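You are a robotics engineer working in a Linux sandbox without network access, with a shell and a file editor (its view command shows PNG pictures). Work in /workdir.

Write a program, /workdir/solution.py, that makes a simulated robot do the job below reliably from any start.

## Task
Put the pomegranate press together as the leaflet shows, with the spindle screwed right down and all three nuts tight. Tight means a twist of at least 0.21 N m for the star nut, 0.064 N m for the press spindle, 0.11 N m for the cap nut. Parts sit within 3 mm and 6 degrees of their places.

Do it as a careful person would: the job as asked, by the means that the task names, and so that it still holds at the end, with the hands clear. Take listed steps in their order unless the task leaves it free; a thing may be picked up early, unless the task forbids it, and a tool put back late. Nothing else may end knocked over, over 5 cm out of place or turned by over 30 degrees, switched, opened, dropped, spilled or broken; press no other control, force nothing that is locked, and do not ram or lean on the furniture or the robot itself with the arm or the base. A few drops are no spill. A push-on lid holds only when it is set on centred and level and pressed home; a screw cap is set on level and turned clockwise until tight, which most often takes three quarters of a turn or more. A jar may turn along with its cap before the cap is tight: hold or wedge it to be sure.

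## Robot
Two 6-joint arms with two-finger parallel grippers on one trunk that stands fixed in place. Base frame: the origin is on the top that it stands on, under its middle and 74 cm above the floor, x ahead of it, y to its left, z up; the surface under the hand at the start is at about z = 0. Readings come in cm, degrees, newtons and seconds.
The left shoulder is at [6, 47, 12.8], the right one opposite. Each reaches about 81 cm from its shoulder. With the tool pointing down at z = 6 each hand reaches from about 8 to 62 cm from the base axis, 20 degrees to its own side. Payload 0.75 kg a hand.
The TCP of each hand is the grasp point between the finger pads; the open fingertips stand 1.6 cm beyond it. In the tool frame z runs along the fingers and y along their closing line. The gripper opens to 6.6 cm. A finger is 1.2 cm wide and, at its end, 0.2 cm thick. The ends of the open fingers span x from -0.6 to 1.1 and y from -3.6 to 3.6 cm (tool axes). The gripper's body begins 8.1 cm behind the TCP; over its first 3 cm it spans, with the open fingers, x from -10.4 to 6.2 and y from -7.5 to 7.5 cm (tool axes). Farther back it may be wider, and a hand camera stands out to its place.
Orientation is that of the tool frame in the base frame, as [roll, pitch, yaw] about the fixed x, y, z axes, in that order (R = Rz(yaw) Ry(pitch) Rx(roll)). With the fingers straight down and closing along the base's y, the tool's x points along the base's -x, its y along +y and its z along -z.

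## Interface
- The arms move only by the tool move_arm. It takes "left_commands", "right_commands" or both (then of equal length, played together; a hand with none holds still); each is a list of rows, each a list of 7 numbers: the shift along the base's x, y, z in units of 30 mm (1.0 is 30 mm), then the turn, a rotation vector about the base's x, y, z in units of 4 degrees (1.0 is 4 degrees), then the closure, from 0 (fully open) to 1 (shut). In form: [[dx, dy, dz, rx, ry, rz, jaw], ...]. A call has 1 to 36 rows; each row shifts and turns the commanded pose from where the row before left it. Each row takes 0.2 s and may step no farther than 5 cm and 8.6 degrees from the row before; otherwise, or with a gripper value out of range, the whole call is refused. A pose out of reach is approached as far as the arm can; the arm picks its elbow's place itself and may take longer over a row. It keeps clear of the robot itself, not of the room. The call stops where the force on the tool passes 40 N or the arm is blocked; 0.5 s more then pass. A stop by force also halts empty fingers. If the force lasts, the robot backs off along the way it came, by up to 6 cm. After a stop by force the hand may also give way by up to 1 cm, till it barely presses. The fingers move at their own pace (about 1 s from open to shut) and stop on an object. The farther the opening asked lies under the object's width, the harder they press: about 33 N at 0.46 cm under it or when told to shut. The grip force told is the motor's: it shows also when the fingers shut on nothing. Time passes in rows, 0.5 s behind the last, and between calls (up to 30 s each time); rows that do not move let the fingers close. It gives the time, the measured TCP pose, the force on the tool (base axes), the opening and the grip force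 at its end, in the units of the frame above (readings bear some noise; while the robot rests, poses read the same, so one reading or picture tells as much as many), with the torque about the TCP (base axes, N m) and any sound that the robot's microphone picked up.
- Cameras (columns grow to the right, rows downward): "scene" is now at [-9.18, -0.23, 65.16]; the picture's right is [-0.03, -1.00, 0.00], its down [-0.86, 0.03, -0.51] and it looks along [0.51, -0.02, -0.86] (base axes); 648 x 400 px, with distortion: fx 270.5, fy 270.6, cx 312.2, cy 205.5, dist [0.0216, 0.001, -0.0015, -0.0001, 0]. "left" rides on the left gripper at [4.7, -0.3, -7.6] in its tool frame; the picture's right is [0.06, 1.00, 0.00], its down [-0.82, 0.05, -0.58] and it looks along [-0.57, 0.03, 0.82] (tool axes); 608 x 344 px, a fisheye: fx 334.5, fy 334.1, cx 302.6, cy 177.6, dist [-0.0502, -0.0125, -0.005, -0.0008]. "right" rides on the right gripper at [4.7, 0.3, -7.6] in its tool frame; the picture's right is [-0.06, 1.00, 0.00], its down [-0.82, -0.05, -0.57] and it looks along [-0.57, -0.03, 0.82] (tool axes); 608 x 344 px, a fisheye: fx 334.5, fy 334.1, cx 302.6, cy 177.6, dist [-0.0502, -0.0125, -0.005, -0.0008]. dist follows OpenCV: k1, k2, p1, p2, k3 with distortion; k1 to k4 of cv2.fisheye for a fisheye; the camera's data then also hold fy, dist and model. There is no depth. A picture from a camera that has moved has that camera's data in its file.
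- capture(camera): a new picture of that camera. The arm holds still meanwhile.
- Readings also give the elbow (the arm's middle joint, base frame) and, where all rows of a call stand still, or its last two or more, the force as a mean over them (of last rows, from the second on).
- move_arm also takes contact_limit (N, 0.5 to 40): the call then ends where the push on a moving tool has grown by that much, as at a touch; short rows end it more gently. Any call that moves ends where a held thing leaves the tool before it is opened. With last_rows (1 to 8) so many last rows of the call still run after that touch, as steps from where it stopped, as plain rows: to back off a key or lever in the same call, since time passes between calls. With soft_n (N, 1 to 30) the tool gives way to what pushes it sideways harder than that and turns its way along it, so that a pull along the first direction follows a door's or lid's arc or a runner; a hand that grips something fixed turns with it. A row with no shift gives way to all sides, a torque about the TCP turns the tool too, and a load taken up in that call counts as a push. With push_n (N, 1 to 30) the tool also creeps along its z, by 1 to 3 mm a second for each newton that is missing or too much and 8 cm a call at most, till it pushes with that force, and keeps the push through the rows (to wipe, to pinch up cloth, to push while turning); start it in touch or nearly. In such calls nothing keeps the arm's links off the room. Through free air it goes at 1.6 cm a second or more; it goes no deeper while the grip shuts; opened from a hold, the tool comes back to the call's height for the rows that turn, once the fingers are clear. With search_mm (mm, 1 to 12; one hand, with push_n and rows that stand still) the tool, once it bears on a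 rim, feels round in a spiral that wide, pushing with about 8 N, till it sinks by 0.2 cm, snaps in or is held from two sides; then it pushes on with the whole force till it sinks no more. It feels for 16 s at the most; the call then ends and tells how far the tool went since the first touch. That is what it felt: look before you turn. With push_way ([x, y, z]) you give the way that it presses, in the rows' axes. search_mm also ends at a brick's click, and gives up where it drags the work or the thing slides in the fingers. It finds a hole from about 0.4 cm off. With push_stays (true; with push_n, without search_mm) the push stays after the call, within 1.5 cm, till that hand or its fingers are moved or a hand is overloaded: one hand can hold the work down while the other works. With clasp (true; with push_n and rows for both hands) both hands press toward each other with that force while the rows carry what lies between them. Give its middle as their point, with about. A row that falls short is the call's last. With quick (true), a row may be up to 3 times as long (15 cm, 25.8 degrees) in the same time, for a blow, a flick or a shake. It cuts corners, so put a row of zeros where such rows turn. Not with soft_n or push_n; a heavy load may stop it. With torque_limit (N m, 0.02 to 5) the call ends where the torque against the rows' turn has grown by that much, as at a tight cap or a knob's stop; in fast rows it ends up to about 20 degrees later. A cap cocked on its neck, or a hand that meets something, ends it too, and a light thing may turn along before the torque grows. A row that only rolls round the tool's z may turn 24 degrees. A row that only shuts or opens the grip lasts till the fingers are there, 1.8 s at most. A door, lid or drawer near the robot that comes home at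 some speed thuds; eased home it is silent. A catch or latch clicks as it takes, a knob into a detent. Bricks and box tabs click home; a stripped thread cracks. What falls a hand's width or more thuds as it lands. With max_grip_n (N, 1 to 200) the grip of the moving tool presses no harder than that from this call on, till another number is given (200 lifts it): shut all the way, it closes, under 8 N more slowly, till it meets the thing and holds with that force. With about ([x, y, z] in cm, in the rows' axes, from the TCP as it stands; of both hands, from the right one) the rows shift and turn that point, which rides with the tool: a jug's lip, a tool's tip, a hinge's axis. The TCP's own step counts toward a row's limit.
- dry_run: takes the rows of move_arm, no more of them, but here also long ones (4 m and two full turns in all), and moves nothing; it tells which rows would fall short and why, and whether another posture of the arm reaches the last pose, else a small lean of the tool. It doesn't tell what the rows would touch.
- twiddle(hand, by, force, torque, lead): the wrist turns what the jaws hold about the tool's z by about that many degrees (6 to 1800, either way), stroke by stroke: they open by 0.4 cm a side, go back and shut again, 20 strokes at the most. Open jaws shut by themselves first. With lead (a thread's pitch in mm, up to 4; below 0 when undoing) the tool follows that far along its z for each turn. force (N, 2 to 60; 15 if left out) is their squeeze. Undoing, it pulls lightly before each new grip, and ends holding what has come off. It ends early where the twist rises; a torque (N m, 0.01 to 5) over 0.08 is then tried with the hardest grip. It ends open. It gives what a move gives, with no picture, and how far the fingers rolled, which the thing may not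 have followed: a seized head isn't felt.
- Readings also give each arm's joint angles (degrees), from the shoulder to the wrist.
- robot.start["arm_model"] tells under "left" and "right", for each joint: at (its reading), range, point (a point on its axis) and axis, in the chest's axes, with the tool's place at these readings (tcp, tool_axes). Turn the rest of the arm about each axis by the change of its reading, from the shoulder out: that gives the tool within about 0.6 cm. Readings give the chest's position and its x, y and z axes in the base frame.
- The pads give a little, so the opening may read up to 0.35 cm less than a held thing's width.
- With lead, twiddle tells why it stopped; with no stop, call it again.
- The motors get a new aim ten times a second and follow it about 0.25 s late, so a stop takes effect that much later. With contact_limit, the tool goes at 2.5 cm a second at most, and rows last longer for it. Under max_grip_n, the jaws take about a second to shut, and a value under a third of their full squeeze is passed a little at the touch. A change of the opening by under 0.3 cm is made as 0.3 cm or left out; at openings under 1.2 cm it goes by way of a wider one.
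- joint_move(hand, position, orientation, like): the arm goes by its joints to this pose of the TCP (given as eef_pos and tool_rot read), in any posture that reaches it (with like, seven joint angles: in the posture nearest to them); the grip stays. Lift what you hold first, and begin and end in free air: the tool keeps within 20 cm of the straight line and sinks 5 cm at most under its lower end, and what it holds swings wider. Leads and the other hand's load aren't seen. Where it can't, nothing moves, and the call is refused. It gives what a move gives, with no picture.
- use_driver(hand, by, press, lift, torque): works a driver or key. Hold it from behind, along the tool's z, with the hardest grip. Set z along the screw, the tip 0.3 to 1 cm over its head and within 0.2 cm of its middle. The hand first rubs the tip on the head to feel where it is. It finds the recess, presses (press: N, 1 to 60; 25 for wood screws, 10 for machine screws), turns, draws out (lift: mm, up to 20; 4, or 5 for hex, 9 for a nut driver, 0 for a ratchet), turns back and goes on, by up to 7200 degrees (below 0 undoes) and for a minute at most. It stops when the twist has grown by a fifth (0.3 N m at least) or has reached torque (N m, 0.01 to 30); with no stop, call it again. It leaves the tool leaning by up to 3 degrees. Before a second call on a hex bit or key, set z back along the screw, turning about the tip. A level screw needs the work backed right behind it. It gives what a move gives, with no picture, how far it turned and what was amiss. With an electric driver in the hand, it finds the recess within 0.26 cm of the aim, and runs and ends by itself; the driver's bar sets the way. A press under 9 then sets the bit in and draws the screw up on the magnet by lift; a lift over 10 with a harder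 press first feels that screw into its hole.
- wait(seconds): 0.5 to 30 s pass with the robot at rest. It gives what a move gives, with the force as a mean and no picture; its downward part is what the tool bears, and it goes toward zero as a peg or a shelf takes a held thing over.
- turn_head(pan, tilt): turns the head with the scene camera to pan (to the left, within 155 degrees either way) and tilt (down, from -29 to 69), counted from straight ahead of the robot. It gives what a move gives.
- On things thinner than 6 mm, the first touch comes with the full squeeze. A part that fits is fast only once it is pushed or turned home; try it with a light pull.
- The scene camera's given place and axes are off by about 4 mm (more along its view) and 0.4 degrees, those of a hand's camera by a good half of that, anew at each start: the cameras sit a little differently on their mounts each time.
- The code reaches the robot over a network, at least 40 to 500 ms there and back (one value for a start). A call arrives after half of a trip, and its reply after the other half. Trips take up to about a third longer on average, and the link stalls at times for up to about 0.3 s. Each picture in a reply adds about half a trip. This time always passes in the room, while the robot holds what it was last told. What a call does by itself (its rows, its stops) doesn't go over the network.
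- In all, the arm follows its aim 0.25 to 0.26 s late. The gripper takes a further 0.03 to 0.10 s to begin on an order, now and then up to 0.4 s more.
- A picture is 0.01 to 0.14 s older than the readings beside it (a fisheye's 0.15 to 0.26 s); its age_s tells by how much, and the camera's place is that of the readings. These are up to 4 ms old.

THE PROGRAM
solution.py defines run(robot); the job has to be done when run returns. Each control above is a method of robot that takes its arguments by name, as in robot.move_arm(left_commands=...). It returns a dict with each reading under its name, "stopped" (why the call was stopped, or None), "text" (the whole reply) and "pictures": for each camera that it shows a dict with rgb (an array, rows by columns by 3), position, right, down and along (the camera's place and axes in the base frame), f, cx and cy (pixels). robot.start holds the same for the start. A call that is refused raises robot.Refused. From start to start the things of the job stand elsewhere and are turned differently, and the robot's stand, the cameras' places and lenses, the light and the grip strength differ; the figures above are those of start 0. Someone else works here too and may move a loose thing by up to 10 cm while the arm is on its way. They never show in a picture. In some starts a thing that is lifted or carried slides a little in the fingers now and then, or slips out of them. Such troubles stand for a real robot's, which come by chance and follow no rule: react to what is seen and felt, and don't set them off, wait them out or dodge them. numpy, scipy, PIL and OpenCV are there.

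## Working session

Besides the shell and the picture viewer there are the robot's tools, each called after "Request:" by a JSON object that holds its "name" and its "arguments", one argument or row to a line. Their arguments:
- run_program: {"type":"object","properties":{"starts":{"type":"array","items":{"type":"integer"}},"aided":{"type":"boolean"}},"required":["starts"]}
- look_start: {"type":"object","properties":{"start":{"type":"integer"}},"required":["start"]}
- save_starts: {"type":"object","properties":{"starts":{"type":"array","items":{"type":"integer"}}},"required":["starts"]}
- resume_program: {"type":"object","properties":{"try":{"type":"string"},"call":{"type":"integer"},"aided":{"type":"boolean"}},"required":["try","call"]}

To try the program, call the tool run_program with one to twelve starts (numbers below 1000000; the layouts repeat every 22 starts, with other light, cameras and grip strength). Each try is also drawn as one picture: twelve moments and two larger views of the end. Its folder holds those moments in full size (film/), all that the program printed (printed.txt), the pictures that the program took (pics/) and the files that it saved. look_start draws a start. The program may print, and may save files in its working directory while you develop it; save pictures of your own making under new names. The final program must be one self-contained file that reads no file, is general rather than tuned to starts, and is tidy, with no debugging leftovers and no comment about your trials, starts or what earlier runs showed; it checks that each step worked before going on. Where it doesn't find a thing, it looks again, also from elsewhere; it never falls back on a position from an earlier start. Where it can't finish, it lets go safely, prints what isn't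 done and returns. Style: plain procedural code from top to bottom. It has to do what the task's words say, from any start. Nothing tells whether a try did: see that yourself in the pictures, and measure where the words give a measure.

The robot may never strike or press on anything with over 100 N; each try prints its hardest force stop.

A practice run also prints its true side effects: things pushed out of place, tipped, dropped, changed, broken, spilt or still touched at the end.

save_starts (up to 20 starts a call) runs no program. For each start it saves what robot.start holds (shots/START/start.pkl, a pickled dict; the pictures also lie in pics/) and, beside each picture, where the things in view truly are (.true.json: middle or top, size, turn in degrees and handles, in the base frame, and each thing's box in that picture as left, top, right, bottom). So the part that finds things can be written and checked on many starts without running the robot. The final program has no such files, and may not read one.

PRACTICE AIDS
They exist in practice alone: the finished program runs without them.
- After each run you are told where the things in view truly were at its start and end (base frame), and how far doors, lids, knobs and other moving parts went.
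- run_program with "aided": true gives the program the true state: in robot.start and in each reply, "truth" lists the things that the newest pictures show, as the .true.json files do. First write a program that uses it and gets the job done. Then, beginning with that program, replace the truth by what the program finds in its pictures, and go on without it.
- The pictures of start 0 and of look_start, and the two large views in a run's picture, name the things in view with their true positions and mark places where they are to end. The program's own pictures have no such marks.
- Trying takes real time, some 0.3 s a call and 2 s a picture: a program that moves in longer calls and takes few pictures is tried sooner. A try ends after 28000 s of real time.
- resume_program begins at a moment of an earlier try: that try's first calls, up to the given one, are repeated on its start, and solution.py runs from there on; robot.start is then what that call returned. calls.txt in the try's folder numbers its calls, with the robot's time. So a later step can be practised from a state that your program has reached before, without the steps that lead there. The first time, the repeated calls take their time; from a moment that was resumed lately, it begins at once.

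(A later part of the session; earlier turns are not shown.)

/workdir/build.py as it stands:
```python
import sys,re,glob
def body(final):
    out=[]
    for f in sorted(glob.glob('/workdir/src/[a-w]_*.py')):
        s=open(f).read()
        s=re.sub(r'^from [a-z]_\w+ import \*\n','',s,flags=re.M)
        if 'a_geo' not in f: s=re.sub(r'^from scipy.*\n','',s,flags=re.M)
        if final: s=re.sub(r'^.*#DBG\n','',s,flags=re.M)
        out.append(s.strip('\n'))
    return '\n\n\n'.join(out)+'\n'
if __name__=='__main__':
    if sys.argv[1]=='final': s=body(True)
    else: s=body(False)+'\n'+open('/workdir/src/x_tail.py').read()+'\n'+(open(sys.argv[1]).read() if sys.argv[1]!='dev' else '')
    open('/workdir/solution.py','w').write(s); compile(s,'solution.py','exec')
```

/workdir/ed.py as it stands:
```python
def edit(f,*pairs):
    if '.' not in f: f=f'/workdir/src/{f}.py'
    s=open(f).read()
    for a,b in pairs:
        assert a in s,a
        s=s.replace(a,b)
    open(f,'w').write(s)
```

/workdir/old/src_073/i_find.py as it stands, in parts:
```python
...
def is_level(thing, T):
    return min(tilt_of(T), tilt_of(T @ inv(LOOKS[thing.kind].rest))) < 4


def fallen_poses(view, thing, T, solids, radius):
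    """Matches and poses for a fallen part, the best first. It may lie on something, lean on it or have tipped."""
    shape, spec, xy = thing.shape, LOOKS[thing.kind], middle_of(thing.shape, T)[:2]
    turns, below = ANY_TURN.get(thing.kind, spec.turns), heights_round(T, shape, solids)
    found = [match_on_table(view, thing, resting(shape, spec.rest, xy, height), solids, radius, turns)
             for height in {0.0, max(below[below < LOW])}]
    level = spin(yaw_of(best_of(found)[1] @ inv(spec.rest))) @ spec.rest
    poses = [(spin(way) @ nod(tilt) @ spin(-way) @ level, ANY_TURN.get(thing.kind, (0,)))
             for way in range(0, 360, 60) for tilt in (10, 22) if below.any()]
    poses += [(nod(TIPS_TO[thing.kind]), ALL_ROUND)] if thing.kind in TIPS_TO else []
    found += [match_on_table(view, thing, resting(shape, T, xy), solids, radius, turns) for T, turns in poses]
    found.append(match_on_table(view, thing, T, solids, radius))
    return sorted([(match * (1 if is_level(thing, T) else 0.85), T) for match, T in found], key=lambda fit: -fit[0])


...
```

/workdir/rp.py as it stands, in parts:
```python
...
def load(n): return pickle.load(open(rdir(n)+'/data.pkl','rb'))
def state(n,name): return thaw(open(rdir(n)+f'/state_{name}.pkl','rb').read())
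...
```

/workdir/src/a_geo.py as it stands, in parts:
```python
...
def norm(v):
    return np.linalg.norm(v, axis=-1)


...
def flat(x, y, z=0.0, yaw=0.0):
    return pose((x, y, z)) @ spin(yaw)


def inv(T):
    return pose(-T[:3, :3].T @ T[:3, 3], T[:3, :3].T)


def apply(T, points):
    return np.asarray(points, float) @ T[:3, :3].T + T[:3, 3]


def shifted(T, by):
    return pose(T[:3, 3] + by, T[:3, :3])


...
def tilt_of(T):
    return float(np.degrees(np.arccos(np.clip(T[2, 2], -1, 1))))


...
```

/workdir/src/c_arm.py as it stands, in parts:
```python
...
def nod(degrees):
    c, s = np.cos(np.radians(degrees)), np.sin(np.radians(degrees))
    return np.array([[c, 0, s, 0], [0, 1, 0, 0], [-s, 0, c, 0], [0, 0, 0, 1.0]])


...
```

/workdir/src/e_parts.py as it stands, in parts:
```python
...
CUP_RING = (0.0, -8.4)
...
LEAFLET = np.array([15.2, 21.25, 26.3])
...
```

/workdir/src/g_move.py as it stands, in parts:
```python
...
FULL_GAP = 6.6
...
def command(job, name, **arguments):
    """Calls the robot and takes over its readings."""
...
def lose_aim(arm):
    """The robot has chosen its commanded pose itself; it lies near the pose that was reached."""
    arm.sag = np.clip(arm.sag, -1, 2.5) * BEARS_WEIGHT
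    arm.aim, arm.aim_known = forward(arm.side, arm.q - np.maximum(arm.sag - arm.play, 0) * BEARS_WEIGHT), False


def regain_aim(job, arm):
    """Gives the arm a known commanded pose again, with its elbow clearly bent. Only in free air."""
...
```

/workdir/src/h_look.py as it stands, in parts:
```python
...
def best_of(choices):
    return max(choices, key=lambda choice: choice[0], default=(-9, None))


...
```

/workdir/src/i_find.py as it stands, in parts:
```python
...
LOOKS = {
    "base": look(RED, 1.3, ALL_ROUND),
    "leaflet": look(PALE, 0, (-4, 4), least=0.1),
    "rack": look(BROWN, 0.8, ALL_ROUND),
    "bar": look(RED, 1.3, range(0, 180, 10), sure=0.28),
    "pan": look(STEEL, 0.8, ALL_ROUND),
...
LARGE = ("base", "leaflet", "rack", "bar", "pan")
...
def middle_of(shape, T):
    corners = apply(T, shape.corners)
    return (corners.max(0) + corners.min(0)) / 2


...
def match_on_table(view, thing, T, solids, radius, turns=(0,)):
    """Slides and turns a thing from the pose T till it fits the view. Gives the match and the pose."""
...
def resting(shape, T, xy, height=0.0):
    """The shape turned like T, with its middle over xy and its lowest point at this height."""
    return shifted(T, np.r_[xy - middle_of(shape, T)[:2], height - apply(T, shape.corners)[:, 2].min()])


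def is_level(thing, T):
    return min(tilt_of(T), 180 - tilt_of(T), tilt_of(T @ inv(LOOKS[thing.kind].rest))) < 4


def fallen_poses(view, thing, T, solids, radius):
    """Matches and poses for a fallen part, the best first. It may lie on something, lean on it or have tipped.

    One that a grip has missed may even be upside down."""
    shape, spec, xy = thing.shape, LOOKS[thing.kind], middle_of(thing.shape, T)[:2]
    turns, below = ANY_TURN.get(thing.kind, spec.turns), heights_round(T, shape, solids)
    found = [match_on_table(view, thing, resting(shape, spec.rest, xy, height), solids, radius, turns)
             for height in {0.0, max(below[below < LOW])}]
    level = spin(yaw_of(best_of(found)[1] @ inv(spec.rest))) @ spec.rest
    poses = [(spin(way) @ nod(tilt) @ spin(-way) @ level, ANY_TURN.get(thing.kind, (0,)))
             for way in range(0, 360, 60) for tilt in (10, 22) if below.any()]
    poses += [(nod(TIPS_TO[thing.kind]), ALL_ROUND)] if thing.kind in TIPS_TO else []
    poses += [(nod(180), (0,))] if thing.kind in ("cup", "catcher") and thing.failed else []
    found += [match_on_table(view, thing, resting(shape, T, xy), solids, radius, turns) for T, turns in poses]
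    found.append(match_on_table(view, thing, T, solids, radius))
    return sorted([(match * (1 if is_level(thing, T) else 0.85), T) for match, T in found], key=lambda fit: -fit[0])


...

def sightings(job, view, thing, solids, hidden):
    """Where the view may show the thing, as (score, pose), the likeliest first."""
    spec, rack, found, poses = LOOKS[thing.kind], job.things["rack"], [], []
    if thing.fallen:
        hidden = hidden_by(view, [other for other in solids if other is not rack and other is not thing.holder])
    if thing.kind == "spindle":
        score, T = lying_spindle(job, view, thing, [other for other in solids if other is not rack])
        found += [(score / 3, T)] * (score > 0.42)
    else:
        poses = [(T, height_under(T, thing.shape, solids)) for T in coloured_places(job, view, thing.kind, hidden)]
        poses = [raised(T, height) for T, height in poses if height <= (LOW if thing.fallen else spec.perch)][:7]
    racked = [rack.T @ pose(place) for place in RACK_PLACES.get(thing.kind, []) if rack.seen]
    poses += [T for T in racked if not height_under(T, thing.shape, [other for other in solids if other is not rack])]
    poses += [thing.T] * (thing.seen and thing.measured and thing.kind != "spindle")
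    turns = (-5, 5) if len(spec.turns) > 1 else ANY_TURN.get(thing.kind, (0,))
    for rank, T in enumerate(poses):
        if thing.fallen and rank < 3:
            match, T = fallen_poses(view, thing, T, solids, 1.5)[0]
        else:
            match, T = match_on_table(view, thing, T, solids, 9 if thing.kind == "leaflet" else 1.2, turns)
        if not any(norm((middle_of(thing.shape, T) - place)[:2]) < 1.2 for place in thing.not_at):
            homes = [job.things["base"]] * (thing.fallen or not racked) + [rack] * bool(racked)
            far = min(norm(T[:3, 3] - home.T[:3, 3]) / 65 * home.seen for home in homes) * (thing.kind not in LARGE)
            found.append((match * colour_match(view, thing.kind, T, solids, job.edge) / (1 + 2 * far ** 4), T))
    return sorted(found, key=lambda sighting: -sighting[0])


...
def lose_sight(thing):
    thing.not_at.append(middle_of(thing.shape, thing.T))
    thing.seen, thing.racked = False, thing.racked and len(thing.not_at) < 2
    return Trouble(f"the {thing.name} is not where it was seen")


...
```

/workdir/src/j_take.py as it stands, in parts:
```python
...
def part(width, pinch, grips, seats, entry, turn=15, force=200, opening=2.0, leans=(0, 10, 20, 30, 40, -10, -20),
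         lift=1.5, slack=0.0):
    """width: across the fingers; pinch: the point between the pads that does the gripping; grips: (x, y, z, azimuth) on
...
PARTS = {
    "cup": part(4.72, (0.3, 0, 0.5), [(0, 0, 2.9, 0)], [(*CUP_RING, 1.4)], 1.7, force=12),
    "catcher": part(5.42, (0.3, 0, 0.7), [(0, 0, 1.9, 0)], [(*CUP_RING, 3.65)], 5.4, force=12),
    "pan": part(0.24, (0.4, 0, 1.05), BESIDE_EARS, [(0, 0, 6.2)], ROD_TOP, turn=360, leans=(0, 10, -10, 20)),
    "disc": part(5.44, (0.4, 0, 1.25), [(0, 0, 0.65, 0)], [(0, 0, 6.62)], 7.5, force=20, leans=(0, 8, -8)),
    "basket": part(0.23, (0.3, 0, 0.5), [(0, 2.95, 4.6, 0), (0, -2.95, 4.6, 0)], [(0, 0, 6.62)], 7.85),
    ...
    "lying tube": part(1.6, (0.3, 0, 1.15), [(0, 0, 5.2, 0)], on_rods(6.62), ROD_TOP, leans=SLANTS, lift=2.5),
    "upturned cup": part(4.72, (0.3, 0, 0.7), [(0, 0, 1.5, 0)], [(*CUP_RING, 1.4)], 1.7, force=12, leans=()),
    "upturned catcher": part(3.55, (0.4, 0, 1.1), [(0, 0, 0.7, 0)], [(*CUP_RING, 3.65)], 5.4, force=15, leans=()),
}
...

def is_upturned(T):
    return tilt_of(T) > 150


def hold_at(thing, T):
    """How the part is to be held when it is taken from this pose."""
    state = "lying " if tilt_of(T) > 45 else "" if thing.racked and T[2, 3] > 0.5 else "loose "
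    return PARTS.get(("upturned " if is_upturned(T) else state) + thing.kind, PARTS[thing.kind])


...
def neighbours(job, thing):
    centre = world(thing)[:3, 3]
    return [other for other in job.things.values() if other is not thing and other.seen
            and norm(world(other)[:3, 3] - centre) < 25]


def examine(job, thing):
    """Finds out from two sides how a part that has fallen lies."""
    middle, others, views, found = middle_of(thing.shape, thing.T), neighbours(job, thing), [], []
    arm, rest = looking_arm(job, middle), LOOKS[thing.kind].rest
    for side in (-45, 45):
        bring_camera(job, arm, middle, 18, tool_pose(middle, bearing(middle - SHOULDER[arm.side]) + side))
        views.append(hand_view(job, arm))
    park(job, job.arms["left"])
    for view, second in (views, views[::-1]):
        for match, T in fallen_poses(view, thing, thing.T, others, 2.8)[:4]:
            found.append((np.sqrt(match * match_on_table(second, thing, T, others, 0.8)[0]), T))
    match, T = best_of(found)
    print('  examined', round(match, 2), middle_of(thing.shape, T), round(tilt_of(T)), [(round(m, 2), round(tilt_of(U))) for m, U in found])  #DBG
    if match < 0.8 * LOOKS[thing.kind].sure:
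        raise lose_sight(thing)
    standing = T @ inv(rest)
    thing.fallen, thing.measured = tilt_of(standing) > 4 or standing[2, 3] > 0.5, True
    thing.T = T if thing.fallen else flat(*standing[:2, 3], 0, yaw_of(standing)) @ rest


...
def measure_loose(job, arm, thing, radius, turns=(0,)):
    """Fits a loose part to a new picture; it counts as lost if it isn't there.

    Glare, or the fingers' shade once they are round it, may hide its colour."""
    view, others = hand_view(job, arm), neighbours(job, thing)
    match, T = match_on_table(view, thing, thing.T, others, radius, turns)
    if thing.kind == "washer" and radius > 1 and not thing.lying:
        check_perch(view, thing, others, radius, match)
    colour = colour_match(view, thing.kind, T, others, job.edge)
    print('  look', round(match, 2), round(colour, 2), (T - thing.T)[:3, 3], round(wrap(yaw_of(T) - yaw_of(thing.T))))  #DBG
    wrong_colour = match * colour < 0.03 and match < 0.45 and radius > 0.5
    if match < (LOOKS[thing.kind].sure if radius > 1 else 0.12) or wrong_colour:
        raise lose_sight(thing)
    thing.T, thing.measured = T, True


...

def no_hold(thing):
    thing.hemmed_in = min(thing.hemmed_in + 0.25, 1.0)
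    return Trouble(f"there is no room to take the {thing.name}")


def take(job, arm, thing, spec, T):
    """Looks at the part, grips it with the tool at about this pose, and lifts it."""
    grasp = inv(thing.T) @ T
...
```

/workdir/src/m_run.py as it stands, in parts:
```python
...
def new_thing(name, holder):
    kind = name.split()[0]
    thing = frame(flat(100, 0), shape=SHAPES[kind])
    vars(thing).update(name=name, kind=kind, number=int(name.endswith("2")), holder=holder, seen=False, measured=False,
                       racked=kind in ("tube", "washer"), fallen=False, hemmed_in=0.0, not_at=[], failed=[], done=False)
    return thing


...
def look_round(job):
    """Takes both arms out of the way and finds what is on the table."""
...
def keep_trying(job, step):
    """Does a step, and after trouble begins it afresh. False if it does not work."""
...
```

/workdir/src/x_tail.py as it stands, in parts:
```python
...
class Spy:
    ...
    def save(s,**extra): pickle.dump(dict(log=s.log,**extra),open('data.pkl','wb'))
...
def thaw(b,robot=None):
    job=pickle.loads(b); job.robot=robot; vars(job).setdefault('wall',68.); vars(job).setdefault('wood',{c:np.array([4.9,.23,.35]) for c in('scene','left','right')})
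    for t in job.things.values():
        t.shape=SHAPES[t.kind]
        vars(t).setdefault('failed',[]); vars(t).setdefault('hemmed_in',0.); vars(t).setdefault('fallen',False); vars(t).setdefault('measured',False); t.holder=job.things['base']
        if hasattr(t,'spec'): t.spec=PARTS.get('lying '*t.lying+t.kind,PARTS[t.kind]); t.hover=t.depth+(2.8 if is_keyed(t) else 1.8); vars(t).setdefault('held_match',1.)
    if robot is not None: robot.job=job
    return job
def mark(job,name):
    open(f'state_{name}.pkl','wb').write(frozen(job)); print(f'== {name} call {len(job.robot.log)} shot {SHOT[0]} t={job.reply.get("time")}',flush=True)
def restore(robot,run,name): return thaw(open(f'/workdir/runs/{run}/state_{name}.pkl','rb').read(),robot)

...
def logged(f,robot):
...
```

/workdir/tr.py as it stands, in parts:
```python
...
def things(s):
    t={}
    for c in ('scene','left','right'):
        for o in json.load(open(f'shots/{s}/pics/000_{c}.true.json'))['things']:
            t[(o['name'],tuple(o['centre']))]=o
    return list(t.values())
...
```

```bash
cd /workdir; ls -d runs/07[5-9]*; for d in runs/07[5-6]*; do echo $d; grep -vE "^   (down|held)" $d/log.txt | cut -c1-220 | head -90; done
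```

```text
runs/075_start1041
runs/076_start1039
runs/075_start1041
  survey {'disc': 0.37, 'catcher': 0.29, 'grip': 0.31, 'basket': 0.35, 'cap': 0.37, 'star 1': 0.43, 'star 2': 0.43, 'plunger': 0.45} ['spindle']
  calibrated right [4.71 3.34 1.43 1.48 1.32 0.19 0.56] [-0.77 -0.34 -0.16  0.2  -1.27  2.83  0.91  0.6   0.27 -0.37  0.16 -0.1 ]
  head again [-0.   -0.02] [0.58 0.6 ]
  sweep ['spindle'] {'spindle': 0.21}
  rack 0.45 [-0.01 -0.07  0.02  0.1   0.04  0.09]
  spindle 0.93 [ 56.41 -36.29   1.3 ] 121
== ready call 41 shot 15 t=662.8
  grasp 2.37
  look 0.22 0.69 [ 0.77 -1.42 -0.04] 0
Trouble: the catcher is not where it was seen.
  ? call 44 shot 16 t 673.3 est [ 32.26 -29.85   0.  ] [([32.7, -30.3, 2.0], 180)]
  survey {'disc': 0.56, 'catcher': 0.23, 'star 2': 0.66, 'star 1': 0.6, 'grip': 0.47, 'basket': 0.52, 'cap': 0.56, 'plunger': 0.65} ['catcher']
  survey {'disc': 0.56, 'catcher': 0.23, 'star 2': 0.66, 'star 1': 0.59, 'grip': 0.47, 'basket': 0.52, 'cap': 0.56, 'plunger': 0.65} ['catcher']
  sweep ['catcher'] {}
  sweep ['catcher'] {}
  sweep ['catcher'] {'catcher': 0.25}
  survey {'disc': 0.56, 'catcher': 0.23, 'star 2': 0.65, 'star 1': 0.6, 'grip': 0.47, 'basket': 0.51, 'cap': 0.55, 'plunger': 0.65} []
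  grasp 2.37
  look 0.26 0.73 [ 0.83  1.1  -0.14] 0
  look 0.02 0.01 [-0.97 -0.44  0.01] 0
Trouble: the catcher is not where it was seen.
  ? call 62 shot 24 t 730.7 est [ 33.5  -30.16  -0.12] [([38.9, -31.0, 2.0], 180)]
  survey {'disc': 0.56, 'catcher': 0.26, 'star 2': 0.66, 'star 1': 0.6, 'grip': 0.47, 'basket': 0.52, 'cap': 0.57, 'plunger': 0.66} []
  grasp 2.3
  look 0.19 0.64 [ 0.36 -0.8  -0.03] 0
Trouble: the catcher is not where it was seen.
  ? call 67 shot 26 t 752.0 est [ 38.28 -30.6    0.01] [([38.9, -31.0, 2.0], 180)]
  survey {'disc': 0.56, 'catcher': 0.24, 'star 2': 0.66, 'star 1': 0.61, 'grip': 0.48, 'basket': 0.53, 'cap': 0.55, 'plunger': 0.66} ['catcher']
  survey {'disc': 0.56, 'catcher': 0.23, 'star 2': 0.64, 'star 1': 0.6, 'grip': 0.48, 'basket': 0.52, 'cap': 0.57, 'plunger': 0.67} ['catcher']
  sweep ['catcher'] {}
  sweep ['catcher'] {}
  sweep ['catcher'] {'catcher': 0.34}
  survey {'disc': 0.56, 'catcher': 0.23, 'star 2': 0.64, 'star 1': 0.57, 'grip': 0.47, 'basket': 0.53, 'cap': 0.55, 'plunger': 0.66} []
  grasp 2.37
  look 0.28 0.7 [ 0.47 -0.55 -0.09] 0
  look 0.18 0.69 [ 0.1   0.3  -0.01] 0
  look 0.18 0.6 [-0.27 -0.35 -0.03] 0
  at grasp [0.03 0.4  0.1 ] [ 0.    0.03 -0.06  0.32 -0.1   0.2 ]
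Trouble: the fingers did not close on the catcher.
  ? call 92 shot 35 t 823.6 est [ 39.68 -32.09  -0.16] [([38.9, -31.0, 2.0], 180)]
  survey {'disc': 0.56, 'catcher': 0.44, 'star 2': 0.61, 'star 1': 0.59, 'grip': 0.47, 'basket': 0.53, 'cap': 0.54, 'plunger': 0.66} []
  seated 0.00@0.00 0.00@0.60 0.00@1.20 [0. 0.] | true [-0.11 -8.4   1.4 ] tilt 0 yaw -110 base [ 39.5 -17.1 -91. ]
  seated 0.51@-0.03 0.41@-0.01 0.28@0.39 [ 0.   -0.04] | true [-0.11 -8.4   1.4 ] tilt 0 yaw -110 base [ 39.5 -17.1 -91. ]
  examined 0.53 [ 39.57 -31.22   1.09] 180 [(0.53, 180), (0.29, 3), (0.28, 2), (0.21, 56), (0.53, 180), (0.27, 2), (0.29, 2), (0.17, 56)]
  grasp -9
  handover right 1.14 (3.55, array([ 27.5, -27. ]))
  look 0.57 0.62 [0.01 0.08 0.04] 0
  look 0.0 0.48 [0. 0. 0.] 0
Trouble: the catcher is not where it was seen.
  ? call 111 shot 42 t 885.8 est [ 39.58 -31.14   2.14] [([38.9, -31.0, 2.0], 180)]
  survey {'disc': 0.56, 'catcher': 0.44, 'star 2': 0.63, 'star 1': 0.59, 'grip': 0.47, 'basket': 0.53, 'cap': 0.57, 'plunger': 0.66} []
  seated 0.00@0.00 0.00@0.60 0.00@1.20 [0. 0.] | true [-0.11 -8.4   1.4 ] tilt 0 yaw -110 base [ 39.5 -17.1 -91. ]
  seated 0.51@-0.01 0.41@0.01 0.28@0.39 [ 0.01 -0.05] | true [-0.11 -8.4   1.4 ] tilt 0 yaw -110 base [ 39.5 -17.1 -91. ]
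  examined 0.24 [37.72 34.51  1.03] 179 [(0.23, 179), (0.24, 179), (0.13, 2), (0.07, 59), (0.21, 180), (0.21, 180), (0.18, 55), (0.12, 0)]
  grasp -9
Trouble: the base was not seen well enough to calibrate the left arm.
  ? call 153 shot 60 t 997.4 est [37.74 34.54  2.04] [([38.9, -31.0, 2.0], 180)]
  survey {'disc': 0.56, 'catcher': 0.44, 'star 2': 0.67, 'star 1': 0.63, 'grip': 0.47, 'basket': 0.52, 'cap': 0.55, 'plunger': 0.65} []
  seated 0.00@0.00 0.00@0.60 0.00@1.20 [0. 0.] | true [-0.11 -8.4   1.4 ] tilt 0 yaw -110 base [ 39.5 -17.1 -91. ]
  seated 0.52@0.01 0.41@0.02 0.29@0.39 [ 0.02 -0.07] | true [-0.11 -8.4   1.4 ] tilt 0 yaw -110 base [ 39.5 -17.1 -91. ]
  examined 0.28 [36.18 36.11  1.07] 179 [(0.19, 179), (0.19, 179), (0.12, 1), (0.07, 58), (0.27, 180), (0.28, 179), (0.17, 55), (0.12, 1)]
  grasp -9
Trouble: the base was not seen well enough to calibrate the left arm.
  ? call 196 shot 78 t 1111.1 est [36.19 36.13  2.07] [([38.9, -31.0, 2.0], 180)]
  survey {'disc': 0.56, 'catcher': 0.44, 'star 2': 0.66, 'star 1': 0.59, 'grip': 0.47, 'basket': 0.53, 'cap': 0.55, 'plunger': 0.65} []
  seated 0.00@0.00 0.00@0.60 0.00@1.20 [0. 0.] | true [-0.11 -8.4   1.4 ] tilt 0 yaw -110 base [ 39.5 -17.1 -91. ]
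  seated 0.53@-0.00 0.42@0.01 0.29@0.39 [ 0.02 -0.07] | true [-0.11 -8.4   1.4 ] tilt 0 yaw -110 base [ 39.5 -17.1 -91. ]
  examined 0.26 [36.21 36.09  1.05] 179 [(0.2, 179), (0.2, 179), (0.13, 1), (0.07, 59), (0.26, 179), (0.26, 180), (0.19, 53), (0.14, 1)]
  grasp -9
Trouble: the base was not seen well enough to calibrate the left arm.
  ? call 239 shot 96 t 1224.8 est [36.22 36.11  2.05] [([38.9, -31.0, 2.0], 180)]
  survey {'disc': 0.56, 'catcher': 0.44, 'star 2': 0.64, 'star 1': 0.55, 'grip': 0.47, 'basket': 0.52, 'cap': 0.56, 'plunger': 0.65} []
  seated 0.00@0.00 0.00@0.60 0.00@1.20 [0. 0.] | true [-0.11 -8.4   1.4 ] tilt 0 yaw -110 base [ 39.5 -17.1 -91. ]
  seated 0.53@-0.01 0.42@0.01 0.29@0.41 [ 0.01 -0.05] | true [-0.11 -8.4   1.4 ] tilt 0 yaw -110 base [ 39.5 -17.1 -91. ]
  examined 0.26 [36.15 36.06  1.11] 179 [(0.2, 179), (0.2, 179), (0.11, 1), (0.06, 58), (0.26, 180), (0.26, 179), (0.18, 55), (0.12, 1)]
  grasp -9
Trouble: the base was not seen well enough to calibrate the left arm.
  ? call 281 shot 114 t 1337.0 est [36.16 36.08  2.12] [([38.9, -31.0, 2.0], 180)]
  survey {'disc': 0.56, 'catcher': 0.44, 'star 2': 0.66, 'star 1': 0.59, 'grip': 0.47, 'basket': 0.52, 'cap': 0.55, 'plunger': 0.64} []
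  seated 0.00@0.00 0.00@0.60 0.00@1.20 [0. 0.] | true [-0.11 -8.4   1.4 ] tilt 0 yaw -110 base [ 39.5 -17.1 -91. ]
  seated 0.51@-0.00 0.41@0.01 0.28@0.38 [ 0.   -0.05] | true [-0.11 -8.4   1.4 ] tilt 0 yaw -110 base [ 39.5 -17.1 -91. ]
  examined 0.27 [36.15 36.11  1.16] 180 [(0.19, 179), (0.22, 179), (0.13, 1), (0.06, 57), (0.27, 180), (0.26, 179), (0.17, 54), (0.12, 1)]
  grasp -9
Trouble: the base was not seen well enough to calibrate the left arm.
  ? call 323 shot 132 t 1449.9 est [36.14 36.11  2.16] [([38.9, -31.0, 2.0], 180)]
runs/076_start1039
  survey {'tube 1': 0.27, 'cap': 0.29, 'star 1': 0.42, 'star 2': 0.42, 'grip': 0.43} ['spindle']
  calibrated right [3.69 1.65 1.55 2.27 1.66 1.52 1.52] [-0.6  -0.07 -0.21 -1.26  2.51 -2.45  0.39  0.02 -0.07 -0.57 -0.11  0.05]
  head again [0. 0.] [-0.29 -0.12]
  sweep ['spindle'] {'spindle': 0.15}
  spindle 0.53 [ 42.21 -14.37   1.3 ] -105
== ready call 41 shot 15 t=798.9
  examined 0.23 [ 51.94 -35.1    1.17] 93 [(0.23, 93), (0.22, 93), (0.19, 93), (0.2, 87), (0.2, 91), (0.22, 96), (0.2, 105), (0.19, 90)]
  grasp -9
  handover right 0.12 (1.6, array([ 12.22, -15.94]))
  look 0.22 0.05 [ 1.27 -2.81 -0.  ] 1
Trouble: the tube 1 is not where it was seen.
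  ? call 48 shot 18 t 828.9 est [ 50.39 -39.42   0.8 ] [([42.0, -17.2, 0.7], 90), ([59.0, -27.7, 0.8], 0)]
  survey {'star 2': 0.63, 'star 1': 0.6, 'cap': 0.44, 'grip': 0.65} ['tube 1']
  survey {'star 2': 0.64, 'star 1': 0.59, 'cap': 0.43, 'grip': 0.65} ['tube 1']
  sweep ['tube 1'] {}
  sweep ['tube 1'] {}
  sweep ['tube 1'] {'tube 1': 0.35}
  survey {'star 2': 0.64, 'star 1': 0.6, 'cap': 0.43, 'grip': 0.65} []
  grasp -9
  handover right -9 None
  look 0.42 0.92 [-0.07  0.04  0.04] 178
Trouble: there is no room to take the tube 1.
  ? call 64 shot 25 t 884.0 est [ 52.67 -17.89   0.83] [([42.0, -17.2, 0.7], 90), ([59.0, -27.7, 0.8], 0)]
  survey {'star 2': 0.65, 'cap': 0.42, 'star 1': 0.6, 'tube 1': 0.6, 'grip': 0.65} []
  grasp -9
  handover right -9 None
Trouble: there is no room to take the tube 1.
  ? call 67 shot 26 t 891.8 est [ 52.67 -17.89   0.83] [([42.0, -17.2, 0.7], 90), ([59.0, -27.7, 0.8], 0)]
  survey {'star 2': 0.64, 'star 1': 0.6, 'cap': 0.44, 'tube 1': 0.6, 'grip': 0.65} []
  grasp -9
  handover right -9 None
Trouble: there is no room to take the tube 1.
  ? call 69 shot 27 t 898.9 est [ 52.67 -17.89   0.83] [([42.0, -17.2, 0.7], 90), ([59.0, -27.7, 0.8], 0)]
  survey {'star 2': 0.64, 'star 1': 0.6, 'cap': 0.44, 'tube 1': 0.6, 'grip': 0.65} []
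  grasp -9
  handover right -9 None
Trouble: there is no room to take the tube 1.
  ? call 71 shot 28 t 907.6 est [ 52.67 -17.89   0.83] [([42.0, -17.2, 0.7], 90), ([59.0, -27.7, 0.8], 0)]
  survey {'star 2': 0.63, 'star 1': 0.6, 'cap': 0.44, 'tube 1': 0.6, 'grip': 0.65} []
  grasp -9
  handover right -9 None
Trouble: there is no room to take the tube 1.
  ? call 73 shot 29 t 915.5 est [ 52.67 -17.89   0.83] [([42.0, -17.2, 0.7], 90), ([59.0, -27.7, 0.8], 0)]
  survey {'star 2': 0.64, 'star 1': 0.58, 'cap': 0.44, 'tube 1': 0.6, 'grip': 0.65} []
  grasp -9
  handover right -9 None
Trouble: there is no room to take the tube 1.
  ? call 75 shot 30 t 923.8 est [ 52.67 -17.89   0.83] [([42.0, -17.2, 0.7], 90), ([59.0, -27.7, 0.8], 0)]
  survey {'star 2': 0.63, 'star 1': 0.6, 'cap': 0.45, 'tube 1': 0.59, 'grip': 0.65} []
  grasp -9
  handover right -9 None
Trouble: there is no room to take the tube 1.
  ? call 77 shot 31 t 932.5 est [ 52.67 -17.89   0.83] [([42.0, -17.2, 0.7], 90), ([59.0, -27.7, 0.8], 0)]
  survey {'star 2': 0.64, 'star 1': 0.6, 'cap': 0.44, 'tube 1': 0.6, 'grip': 0.65} []
  grasp -9
  handover right -9 None
Trouble: there is no room to take the tube 1.
  ? call 79 shot 32 t 941.1 est [ 52.67 -17.89   0.83] [([42.0, -17.2, 0.7], 90), ([59.0, -27.7, 0.8], 0)]
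  survey {'star 2': 0.63, 'star 1': 0.58, 'cap': 0.43, 'tube 1': 0.6, 'grip': 0.65} []
  grasp -9
  handover right -9 None
Trouble: there is no room to take the tube 1.
  ? call 81 shot 33 t 949.6 est [ 52.67 -17.89   0.83] [([42.0, -17.2, 0.7], 90), ([59.0, -27.7, 0.8], 0)]
```

```bash
cd /workdir; ls runs/076_start1039/fits | tr '\n' ' '; python - <<'E'
from PIL import Image
import os
fs=[f'runs/076_start1039/fits/{n:03d}.jpg' for n in (16,23,25)]+[f'runs/075_start1041/fits/{n:03d}.jpg' for n in (39,41,42)]
S=Image.new('RGB',(1824,1548))
for i,f in enumerate(fs):
    if os.path.exists(f): S.paste(Image.open(f).resize((912,516)),((i%2)*912,(i//2)*516))
    else: print('no',f)
S.resize((1500,1273)).save('/tmp/s1.png')
E
```

```text
006.jpg 007.jpg 008.jpg 009.jpg 010.jpg 011.jpg 012.jpg 014.jpg 017.jpg 018.jpg 021.jpg 022.jpg 023.jpg 025.jpg no runs/076_start1039/fits/016.jpg
no runs/075_start1041/fits/039.jpg
```

View /tmp/s1.png

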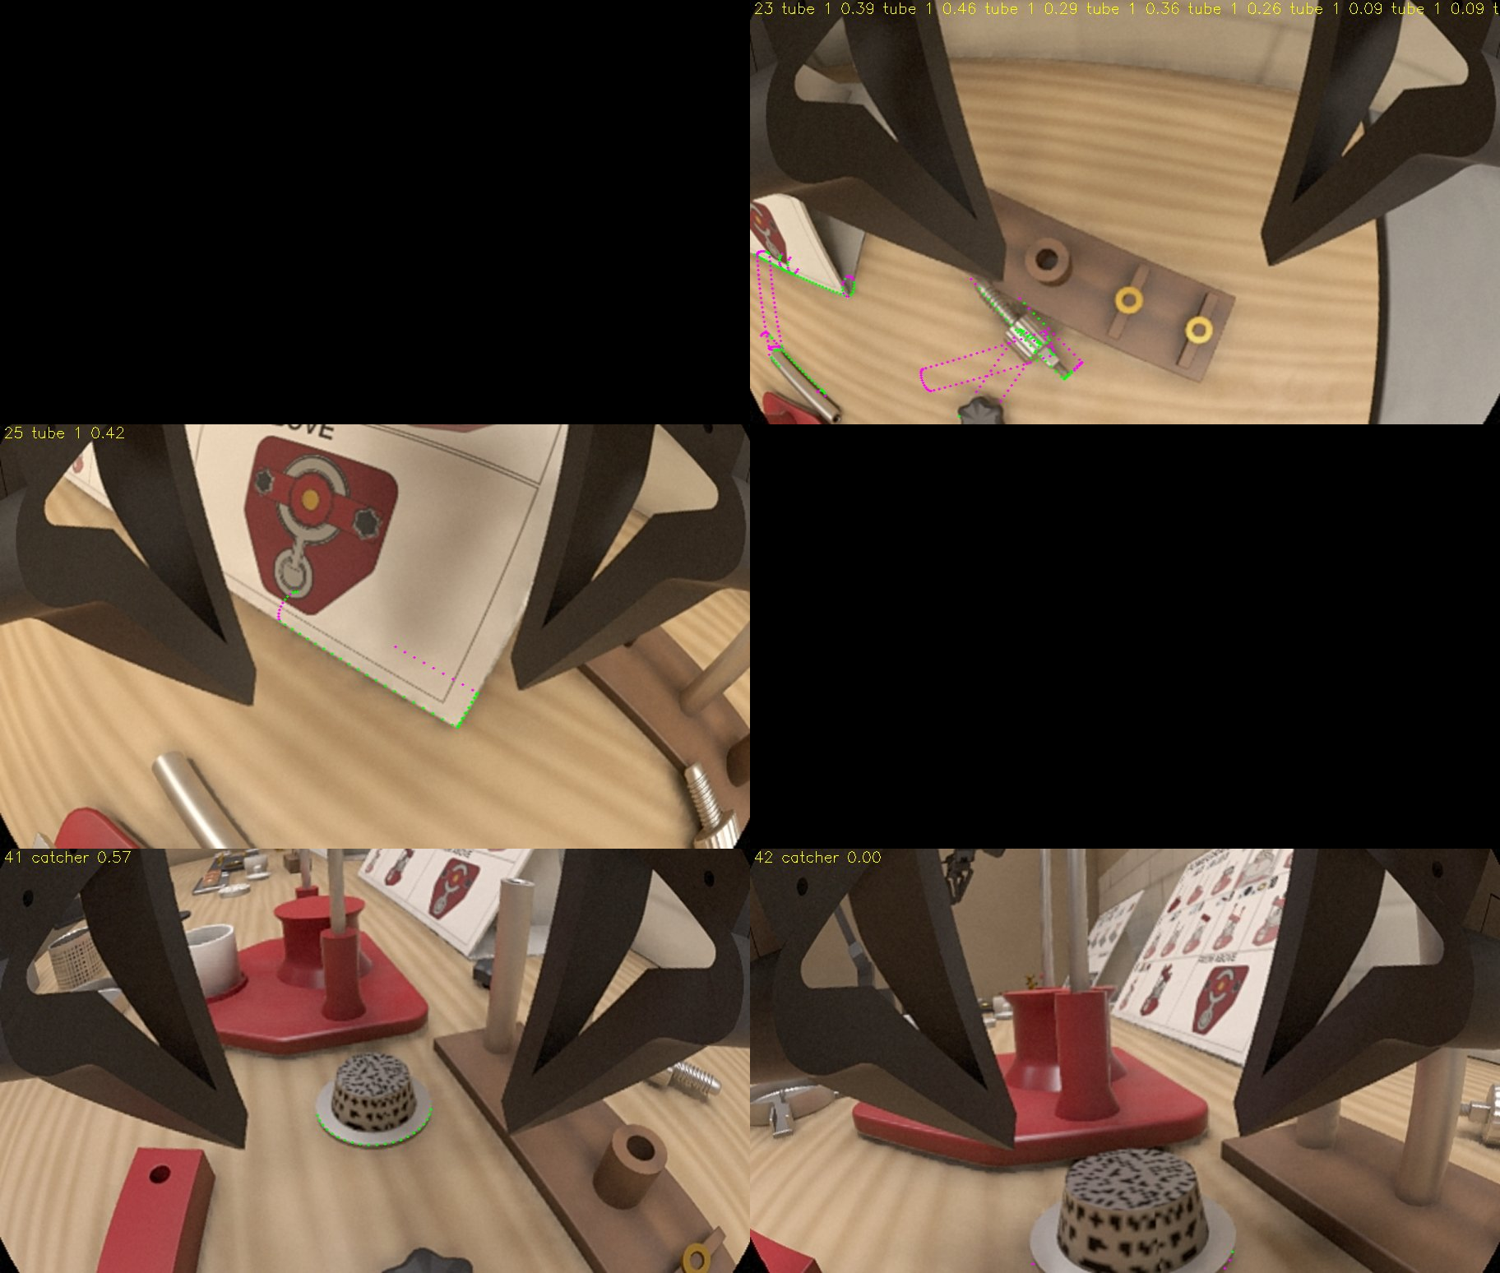

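```bash
cd /workdir; cat > /tmp/ed3.py <<'E'
from ed import edit
edit('i_find',
 ('''    One that a grip has missed may even be upside down."""''','''    The catcher may even lie upside down; it shows few edges then, so these have to fit well."""'''),
 ('''    poses += [(nod(180), (0,))] if thing.kind in ("cup", "catcher") and thing.failed else []
''','''    poses += [(nod(180), (0,))] if thing.kind == "catcher" else []
'''),
 ('''    found.append(match_on_table(view, thing, T, solids, radius))
''','''    found.append(match_on_table(view, thing, T, solids, radius))
    found = [(match, T) for match, T in found if match > 0.42 or not is_upturned(T)]
'''),
 ('''def is_level(thing, T):''','''def is_upturned(T):
    return tilt_of(T) > 150


def is_level(thing, T):'''),
 ('''def sightings(job, view, thing, solids, hidden):''','''def is_ruled_out(job, thing, T):
    """A thing can't be where a close look has missed it, nor within the leaflet, whose edge looks much like a tube."""
    leaflet, middle = job.things["leaflet"], middle_of(thing.shape, T)
    deep, aside, _ = apply(inv(leaflet.T), middle)
    within = thing.kind not in LARGE and -0.4 < deep < LEAFLET[0] and abs(aside) < LEAFLET[1] - 1
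    return within or any(norm((middle - place)[:2]) < 1.2 for place in thing.not_at)


def sightings(job, view, thing, solids, hidden):'''),
 ('''        if not any(norm((middle_of(thing.shape, T) - place)[:2]) < 1.2 for place in thing.not_at):
''','''        if not is_ruled_out(job, thing, T):
'''))
edit('j_take',
 ('''def is_upturned(T):
    return tilt_of(T) > 150


''',''),
 ('''    "upturned cup": part(4.72, (0.3, 0, 0.7), [(0, 0, 1.5, 0)], [(*CUP_RING, 1.4)], 1.7, force=12, leans=()),
''',''),
 ('''    Glare, or the fingers' shade once they are round it, may hide its colour."""
''','''    Glare, or the fingers' shade once they are round it, may hide its colour. The edges of one that is upside down
    are out of the picture by then."""
    if thing.upturned and radius < 1:
        return
'''),
 ('''def no_hold(thing):
    thing.hemmed_in = min(thing.hemmed_in + 0.25, 1.0)
''','''def no_hold(thing):
    """Each time there is no hold, the fingers may come closer to the neighbours. In the end the sighting is doubted."""
    thing.hemmed_in += 0.25
    if thing.hemmed_in > 1:
        thing.hemmed_in = 0.25
        lose_sight(thing)
'''))
edit('m_run',
 ('''                       racked=kind in ("tube", "washer"), fallen=False, hemmed_in=0.0, not_at=[], failed=[], done=False)''',
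  '''                       racked=kind in ("tube", "washer"), fallen=False, upturned=False, hemmed_in=0.0, not_at=[],
                       failed=[], done=False)'''))
edit('x_tail',("vars(t).setdefault('failed',[]);","vars(t).setdefault('failed',[]); vars(t).setdefault('upturned',False);"))
E
PYTHONPATH=/workdir python /tmp/ed3.py; cat > q82.py <<'E'
exec(open('rp.py').read())
job=state((76,1039),'t67'); th=job.things['tube 1']; L=job.things['leaflet']
print('false tube',apply(inv(L.T),middle_of(th.shape,th.T)),is_ruled_out(job,th,th.T))
import t4
worst=[]
for k in range(22):
    job=thaw(open(f'v/job{k}.pkl','rb').read()); L=job.things['leaflet']
    for n,th in job.things.items():
        if th.seen and th.kind not in LARGE:
            d=apply(inv(L.T),middle_of(th.shape,th.T))
            if d[0]>-3 and abs(d[1])<LEAFLET[1]+3: worst.append((k,n,d.round(1).tolist()))
print(worst)
E
python q82.py; cat > e21.py <<'E'
def exp(robot):
    tube=robot.start['time']>690; CAP[0]=robot.start['time']+(260 if tube else 250)
    job=restore(robot,'076_start1039' if tube else '075_start1041','ready'); job.reply=robot.start
    command(job,'wait',seconds=0.5)
    for a in job.arms.values(): lose_aim(a); a.jaw=max(1-a.gap/FULL_GAP,0)
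    th=job.things['tube 1' if tube else 'catcher']; th.fallen=True; th.seen=th.measured=False
    if tube:
        th.T=flat(45,-15)@LOOKS['tube'].rest
        job.things['spindle'].T=shifted(pickle.load(open('/workdir/v/spindles.pkl','rb'))[5],(0,0,0))
    for a in job.arms.values(): regain_aim(job,a)
    look_round(job)
    if keep_trying(job,fit_next_part): mark(job,th.name)
def run(robot): logged(exp,robot)
E
python build.py e21.py
```

```text
false tube [  0.05 -16.72   0.8 ] True
[]
```

Request:
{"name": "resume_program", "arguments": {
  "try": "074_start1041",
  "call": 231,
  "aided": true
}}

```text
start 1041: the program ran to its end; ended at 819 s after 93 calls; force stops 0; side effects: none; picture: runs/077_start1041/film.png
truly, at the start (base frame, cm): press base middle [37.0, -16.1, 9.5], turned -96.0 degrees; juice cup middle [17.8, -18.9, 2.0], turned 110.0 degrees; seed catcher middle [55.4, -50.4, 1.0], turned 155.0 degrees; juice pan middle [36.5, 6.8, 0.8], turned -83.0 degrees; drain disc middle [32.3, 25.3, 0.6], turned -69.0 degrees; press basket middle [14.0, -2.9, 2.8], turned -93.0 degrees; press plunger middle [23.1, 14.9, 2.9], turned 174.0 degrees; spacer tube middle [46.5, -29.5, 5.3], turned -90.0 degrees; spacer tube middle [46.5, -34.5, 5.3], turned -90.0 degrees; crossbar middle [27.7, -40.8, 0.9], turned -104.0 degrees; washer middle [46.4, -45.3, 1.7], turned -90.0 degrees; washer middle [46.4, -49.9, 1.7], turned -90.0 degrees; hand grip middle [7.4, -33.2, 0.6], turned 90.0 degrees; star nut middle [51.3, -21.3, 0.9], turned 78.0 degrees; star nut middle [37.5, -41.0, 0.9], turned 110.0 degrees; press spindle middle [55.7, -35.4, 1.3], turned -59.0 degrees
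truly, at the end (base frame, cm): press base middle [36.1, -17.0, 9.5], turned -91.0 degrees; juice cup middle [31.1, -16.8, 3.4], turned 159.0 degrees; seed catcher middle [32.7, -30.3, 1.0], turned -36.0 degrees; juice pan middle [19.2, -14.8, 0.8], turned 30.0 degrees; drain disc middle [32.3, 25.3, 0.6], turned -69.0 degrees; press basket middle [14.0, -2.9, 2.8], turned -93.0 degrees; press plunger middle [23.1, 14.9, 2.9], turned 174.0 degrees; spacer tube middle [46.5, -29.5, 5.3], turned -90.0 degrees; spacer tube middle [46.5, -34.5, 5.3], turned -90.0 degrees; crossbar middle [27.7, -40.8, 0.9], turned -104.0 degrees; washer middle [46.4, -49.9, 1.7], turned -90.0 degrees; hand grip middle [7.4, -33.2, 0.6], turned 90.0 degrees; star nut middle [51.3, -21.3, 0.9], turned 78.0 degrees; star nut middle [37.5, -41.0, 0.9], turned 110.0 degrees; press spindle middle [55.7, -35.4, 1.3], turned -59.0 degrees; cap nut middle [34.4, -46.5, 0.9], turned -167.0 degrees
[] ['Trouble: the base was not seen well enough to calibrate the left arm.', 'Trouble: the base was not seen well enough to calibrate the left arm.', 'CRASH , T)']
```

```bash
cd /workdir; for d in runs/077*; do echo $d; grep -vE "^   (down)|survey" $d/log.txt | cut -c1-200 | head -60; done
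```

```text
runs/077_start1041
  seated 0.00@0.00 0.00@0.60 0.00@1.20 [0. 0.] | true [-0.11 -8.4   1.4 ] tilt 0 yaw -110 base [ 39.5 -17.1 -91. ]
  seated 0.52@-0.00 0.42@0.01 0.28@0.40 [ 0.   -0.06] | true [-0.11 -8.4   1.4 ] tilt 0 yaw -110 base [ 39.5 -17.1 -91. ]
  examined 0.23 [37.7  34.47  1.02] 179 [(0.23, 179), (0.22, 179), (0.13, 2), (0.07, 59), (0.15, 179), (0.1, 180), (0.19, 54), (0.13, 1)]
  grasp -9
Trouble: the base was not seen well enough to calibrate the left arm.
  ? call 44 shot 17 t 673.5 est [37.73 34.49  2.03] [([32.7, -30.3, 2.0], 180)]
  seated 0.00@0.00 0.00@0.60 0.00@1.20 [0. 0.] | true [-0.11 -8.4   1.4 ] tilt 0 yaw -110 base [ 39.5 -17.1 -91. ]
  seated 0.53@0.02 0.42@0.04 0.29@0.43 [ 0.02 -0.09] | true [-0.11 -8.4   1.4 ] tilt 0 yaw -110 base [ 39.5 -17.1 -91. ]
  examined 0.25 [36.2  36.08  1.14] 179 [(0.22, 179), (0.19, 179), (0.12, 1), (0.06, 58), (0.25, 179), (0.25, 179), (0.18, 54), (0.14, 1)]
  grasp -9
Trouble: the base was not seen well enough to calibrate the left arm.
  ? call 86 shot 35 t 786.9 est [36.19 36.09  2.14] [([32.7, -30.3, 2.0], 180)]
  seated 0.00@0.00 0.00@0.60 0.00@1.20 [0. 0.] | true [-0.11 -8.4   1.4 ] tilt 0 yaw -110 base [ 39.5 -17.1 -91. ]
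  seated 0.52@0.02 0.42@0.03 0.29@0.42 [ 0.01 -0.08] | true [-0.11 -8.4   1.4 ] tilt 0 yaw -110 base [ 39.5 -17.1 -91. ]
CRASH , T)
  File "solution.py", line 1036, in travel
    if follow(job, arm, path):
       ~~~~~~^^^^^^^^^^^^^^^^
  File "solution.py", line 970, in follow
    done = send(job, arm, [forward(arm.side, q) for q in aims], **options) and is_elbow_up(job, arm)
           ~~~~^^^^^^^^^^^^^^^^^^^^^^^^^^^^^^^^^^^^^^^^^^^^^^^^^^^^^^^^^^^
  File "solution.py", line 947, in send
    return play(job, arm, rows, **options)
  File "solution.py", line 932, in play
    reply = command(job, "move_arm", **{arm.side + "_commands": rows[k:k + 36]}, **options)
  File "solution.py", line 884, in command
    job.reply = getattr(job.robot, name)(**arguments)
                ~~~~~~~~~~~~~~~~~~~~~~~~^^^^^^^^^^^^^
  File "solution.py", line 2925, in call
    if s.last.get('time',0)>CAP[0]: raise SystemError('dev time cap')
                                    ^^^^^^^^^^^^^^^^^^^^^^^^^^^^^^^^^
SystemError: dev time cap
```

```bash
cd /workdir; cat > /tmp/ed4.py <<'E'
from ed import edit
edit('i_find',
 ('''It may lie on something, lean on it or have tipped.

    The catcher may even lie upside down; it shows few edges then, so these have to fit well."""''','''It may lie on something, lean on it or have tipped."""'''),
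 ('''    poses += [(nod(180), (0,))] if thing.kind == "catcher" else []
''',''),
 ('''    found = [(match, T) for match, T in found if match > 0.42 or not is_upturned(T)]
''',''),
 ('''def is_upturned(T):
    return tilt_of(T) > 150


''',''),
 ('min(tilt_of(T), 180 - tilt_of(T), tilt_of(','min(tilt_of(T), tilt_of('))
edit('j_take',
 ('''def hold_at(thing, T):''','''def is_upturned(T):
    return tilt_of(T) > 150


def hold_at(thing, T):'''),
 ('''    """Finds out from two sides how a part that has fallen lies."""
''','''    """Finds out from two sides how a part that has fallen lies.

    The catcher may even lie upside down. It shows few edges then, so these have to fit well."""
'''),
 ('''        for match, T in fallen_poses(view, thing, thing.T, others, 2.8)[:4]:
''','''        fits = fallen_poses(view, thing, thing.T, others, 2.8)[:4]
        if "upturned " + thing.kind in PARTS:
            fits.append(match_on_table(view, thing, resting(thing.shape, nod(180), middle[:2]), others, 2.8))
        for match, T in fits:
'''),
 ('''    match, T = best_of(found)
    print('  examined\'''','''    match, T = best_of([(match, T) for match, T in found if match > 0.4 or not is_upturned(T)])
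    print('  examined\''''))
E
PYTHONPATH=/workdir python /tmp/ed4.py; diff old/src_073/i_find.py src/i_find.py; python build.py e21.py
```

```text
319a320,327
> def is_ruled_out(job, thing, T):
>     """A thing can't be where a close look has missed it, nor within the leaflet, whose edge looks much like a tube."""
>     leaflet, middle = job.things["leaflet"], middle_of(thing.shape, T)
>     deep, aside, _ = apply(inv(leaflet.T), middle)
>     within = thing.kind not in LARGE and -0.4 < deep < LEAFLET[0] and abs(aside) < LEAFLET[1] - 1
>     return within or any(norm((middle - place)[:2]) < 1.2 for place in thing.not_at)
> 
> 
340c348
<         if not any(norm((middle_of(thing.shape, T) - place)[:2]) < 1.2 for place in thing.not_at):
---
>         if not is_ruled_out(job, thing, T):
```

Request:
{"name": "resume_program", "arguments": {
  "try": "074_start1041",
  "call": 231,
  "aided": true
}}

```text
start 1041: the program ran to its end; ended at 818 s after 69 calls; force stops 0; side effects: none; picture: runs/078_start1041/film.png
truly, at the start (base frame, cm): press base middle [37.0, -16.1, 9.5], turned -96.0 degrees; juice cup middle [17.8, -18.9, 2.0], turned 110.0 degrees; seed catcher middle [55.4, -50.4, 1.0], turned 155.0 degrees; juice pan middle [36.5, 6.8, 0.8], turned -83.0 degrees; drain disc middle [32.3, 25.3, 0.6], turned -69.0 degrees; press basket middle [14.0, -2.9, 2.8], turned -93.0 degrees; press plunger middle [23.1, 14.9, 2.9], turned 174.0 degrees; spacer tube middle [46.5, -29.5, 5.3], turned -90.0 degrees; spacer tube middle [46.5, -34.5, 5.3], turned -90.0 degrees; crossbar middle [27.7, -40.8, 0.9], turned -104.0 degrees; washer middle [46.4, -45.3, 1.7], turned -90.0 degrees; washer middle [46.4, -49.9, 1.7], turned -90.0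 degrees; hand grip middle [7.4, -33.2, 0.6], turned 90.0 degrees; star nut middle [51.3, -21.3, 0.9], turned 78.0 degrees; star nut middle [37.5, -41.0, 0.9], turned 110.0 degrees; press spindle middle [55.7, -35.4, 1.3], turned -59.0 degrees
truly, at the end (base frame, cm): press base middle [36.1, -17.0, 9.5], turned -91.0 degrees; juice cup middle [31.1, -16.8, 3.4], turned 159.0 degrees; seed catcher middle [38.9, -31.0, 1.0], turned -44.0 degrees; juice pan middle [19.2, -14.8, 0.8], turned 30.0 degrees; drain disc middle [32.3, 25.3, 0.6], turned -69.0 degrees; press basket middle [14.0, -2.9, 2.8], turned -93.0 degrees; press plunger middle [23.1, 14.9, 2.9], turned 174.0 degrees; spacer tube middle [46.5, -29.5, 5.3], turned -90.0 degrees; spacer tube middle [46.5, -34.5, 5.3], turned -90.0 degrees; crossbar middle [27.7, -40.8, 0.9], turned -104.0 degrees; washer middle [46.4, -49.9, 1.7], turned -90.0 degrees; hand grip middle [7.4, -33.2, 0.6], turned 90.0 degrees; star nut middle [51.3, -21.3, 0.9], turned 78.0 degrees; star nut middle [37.5, -41.0, 0.9], turned 110.0 degrees; press spindle middle [55.7, -35.4, 1.3], turned -59.0 degrees; cap nut middle [34.4, -46.5, 0.9], turned -167.0 degrees
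[] ['Trouble: the fingers did not close on the catcher.', 'Trouble: the catcher is not where it was seen.', 'Trouble: the catcher is not where it was seen.', 'CRASH .name)']
```

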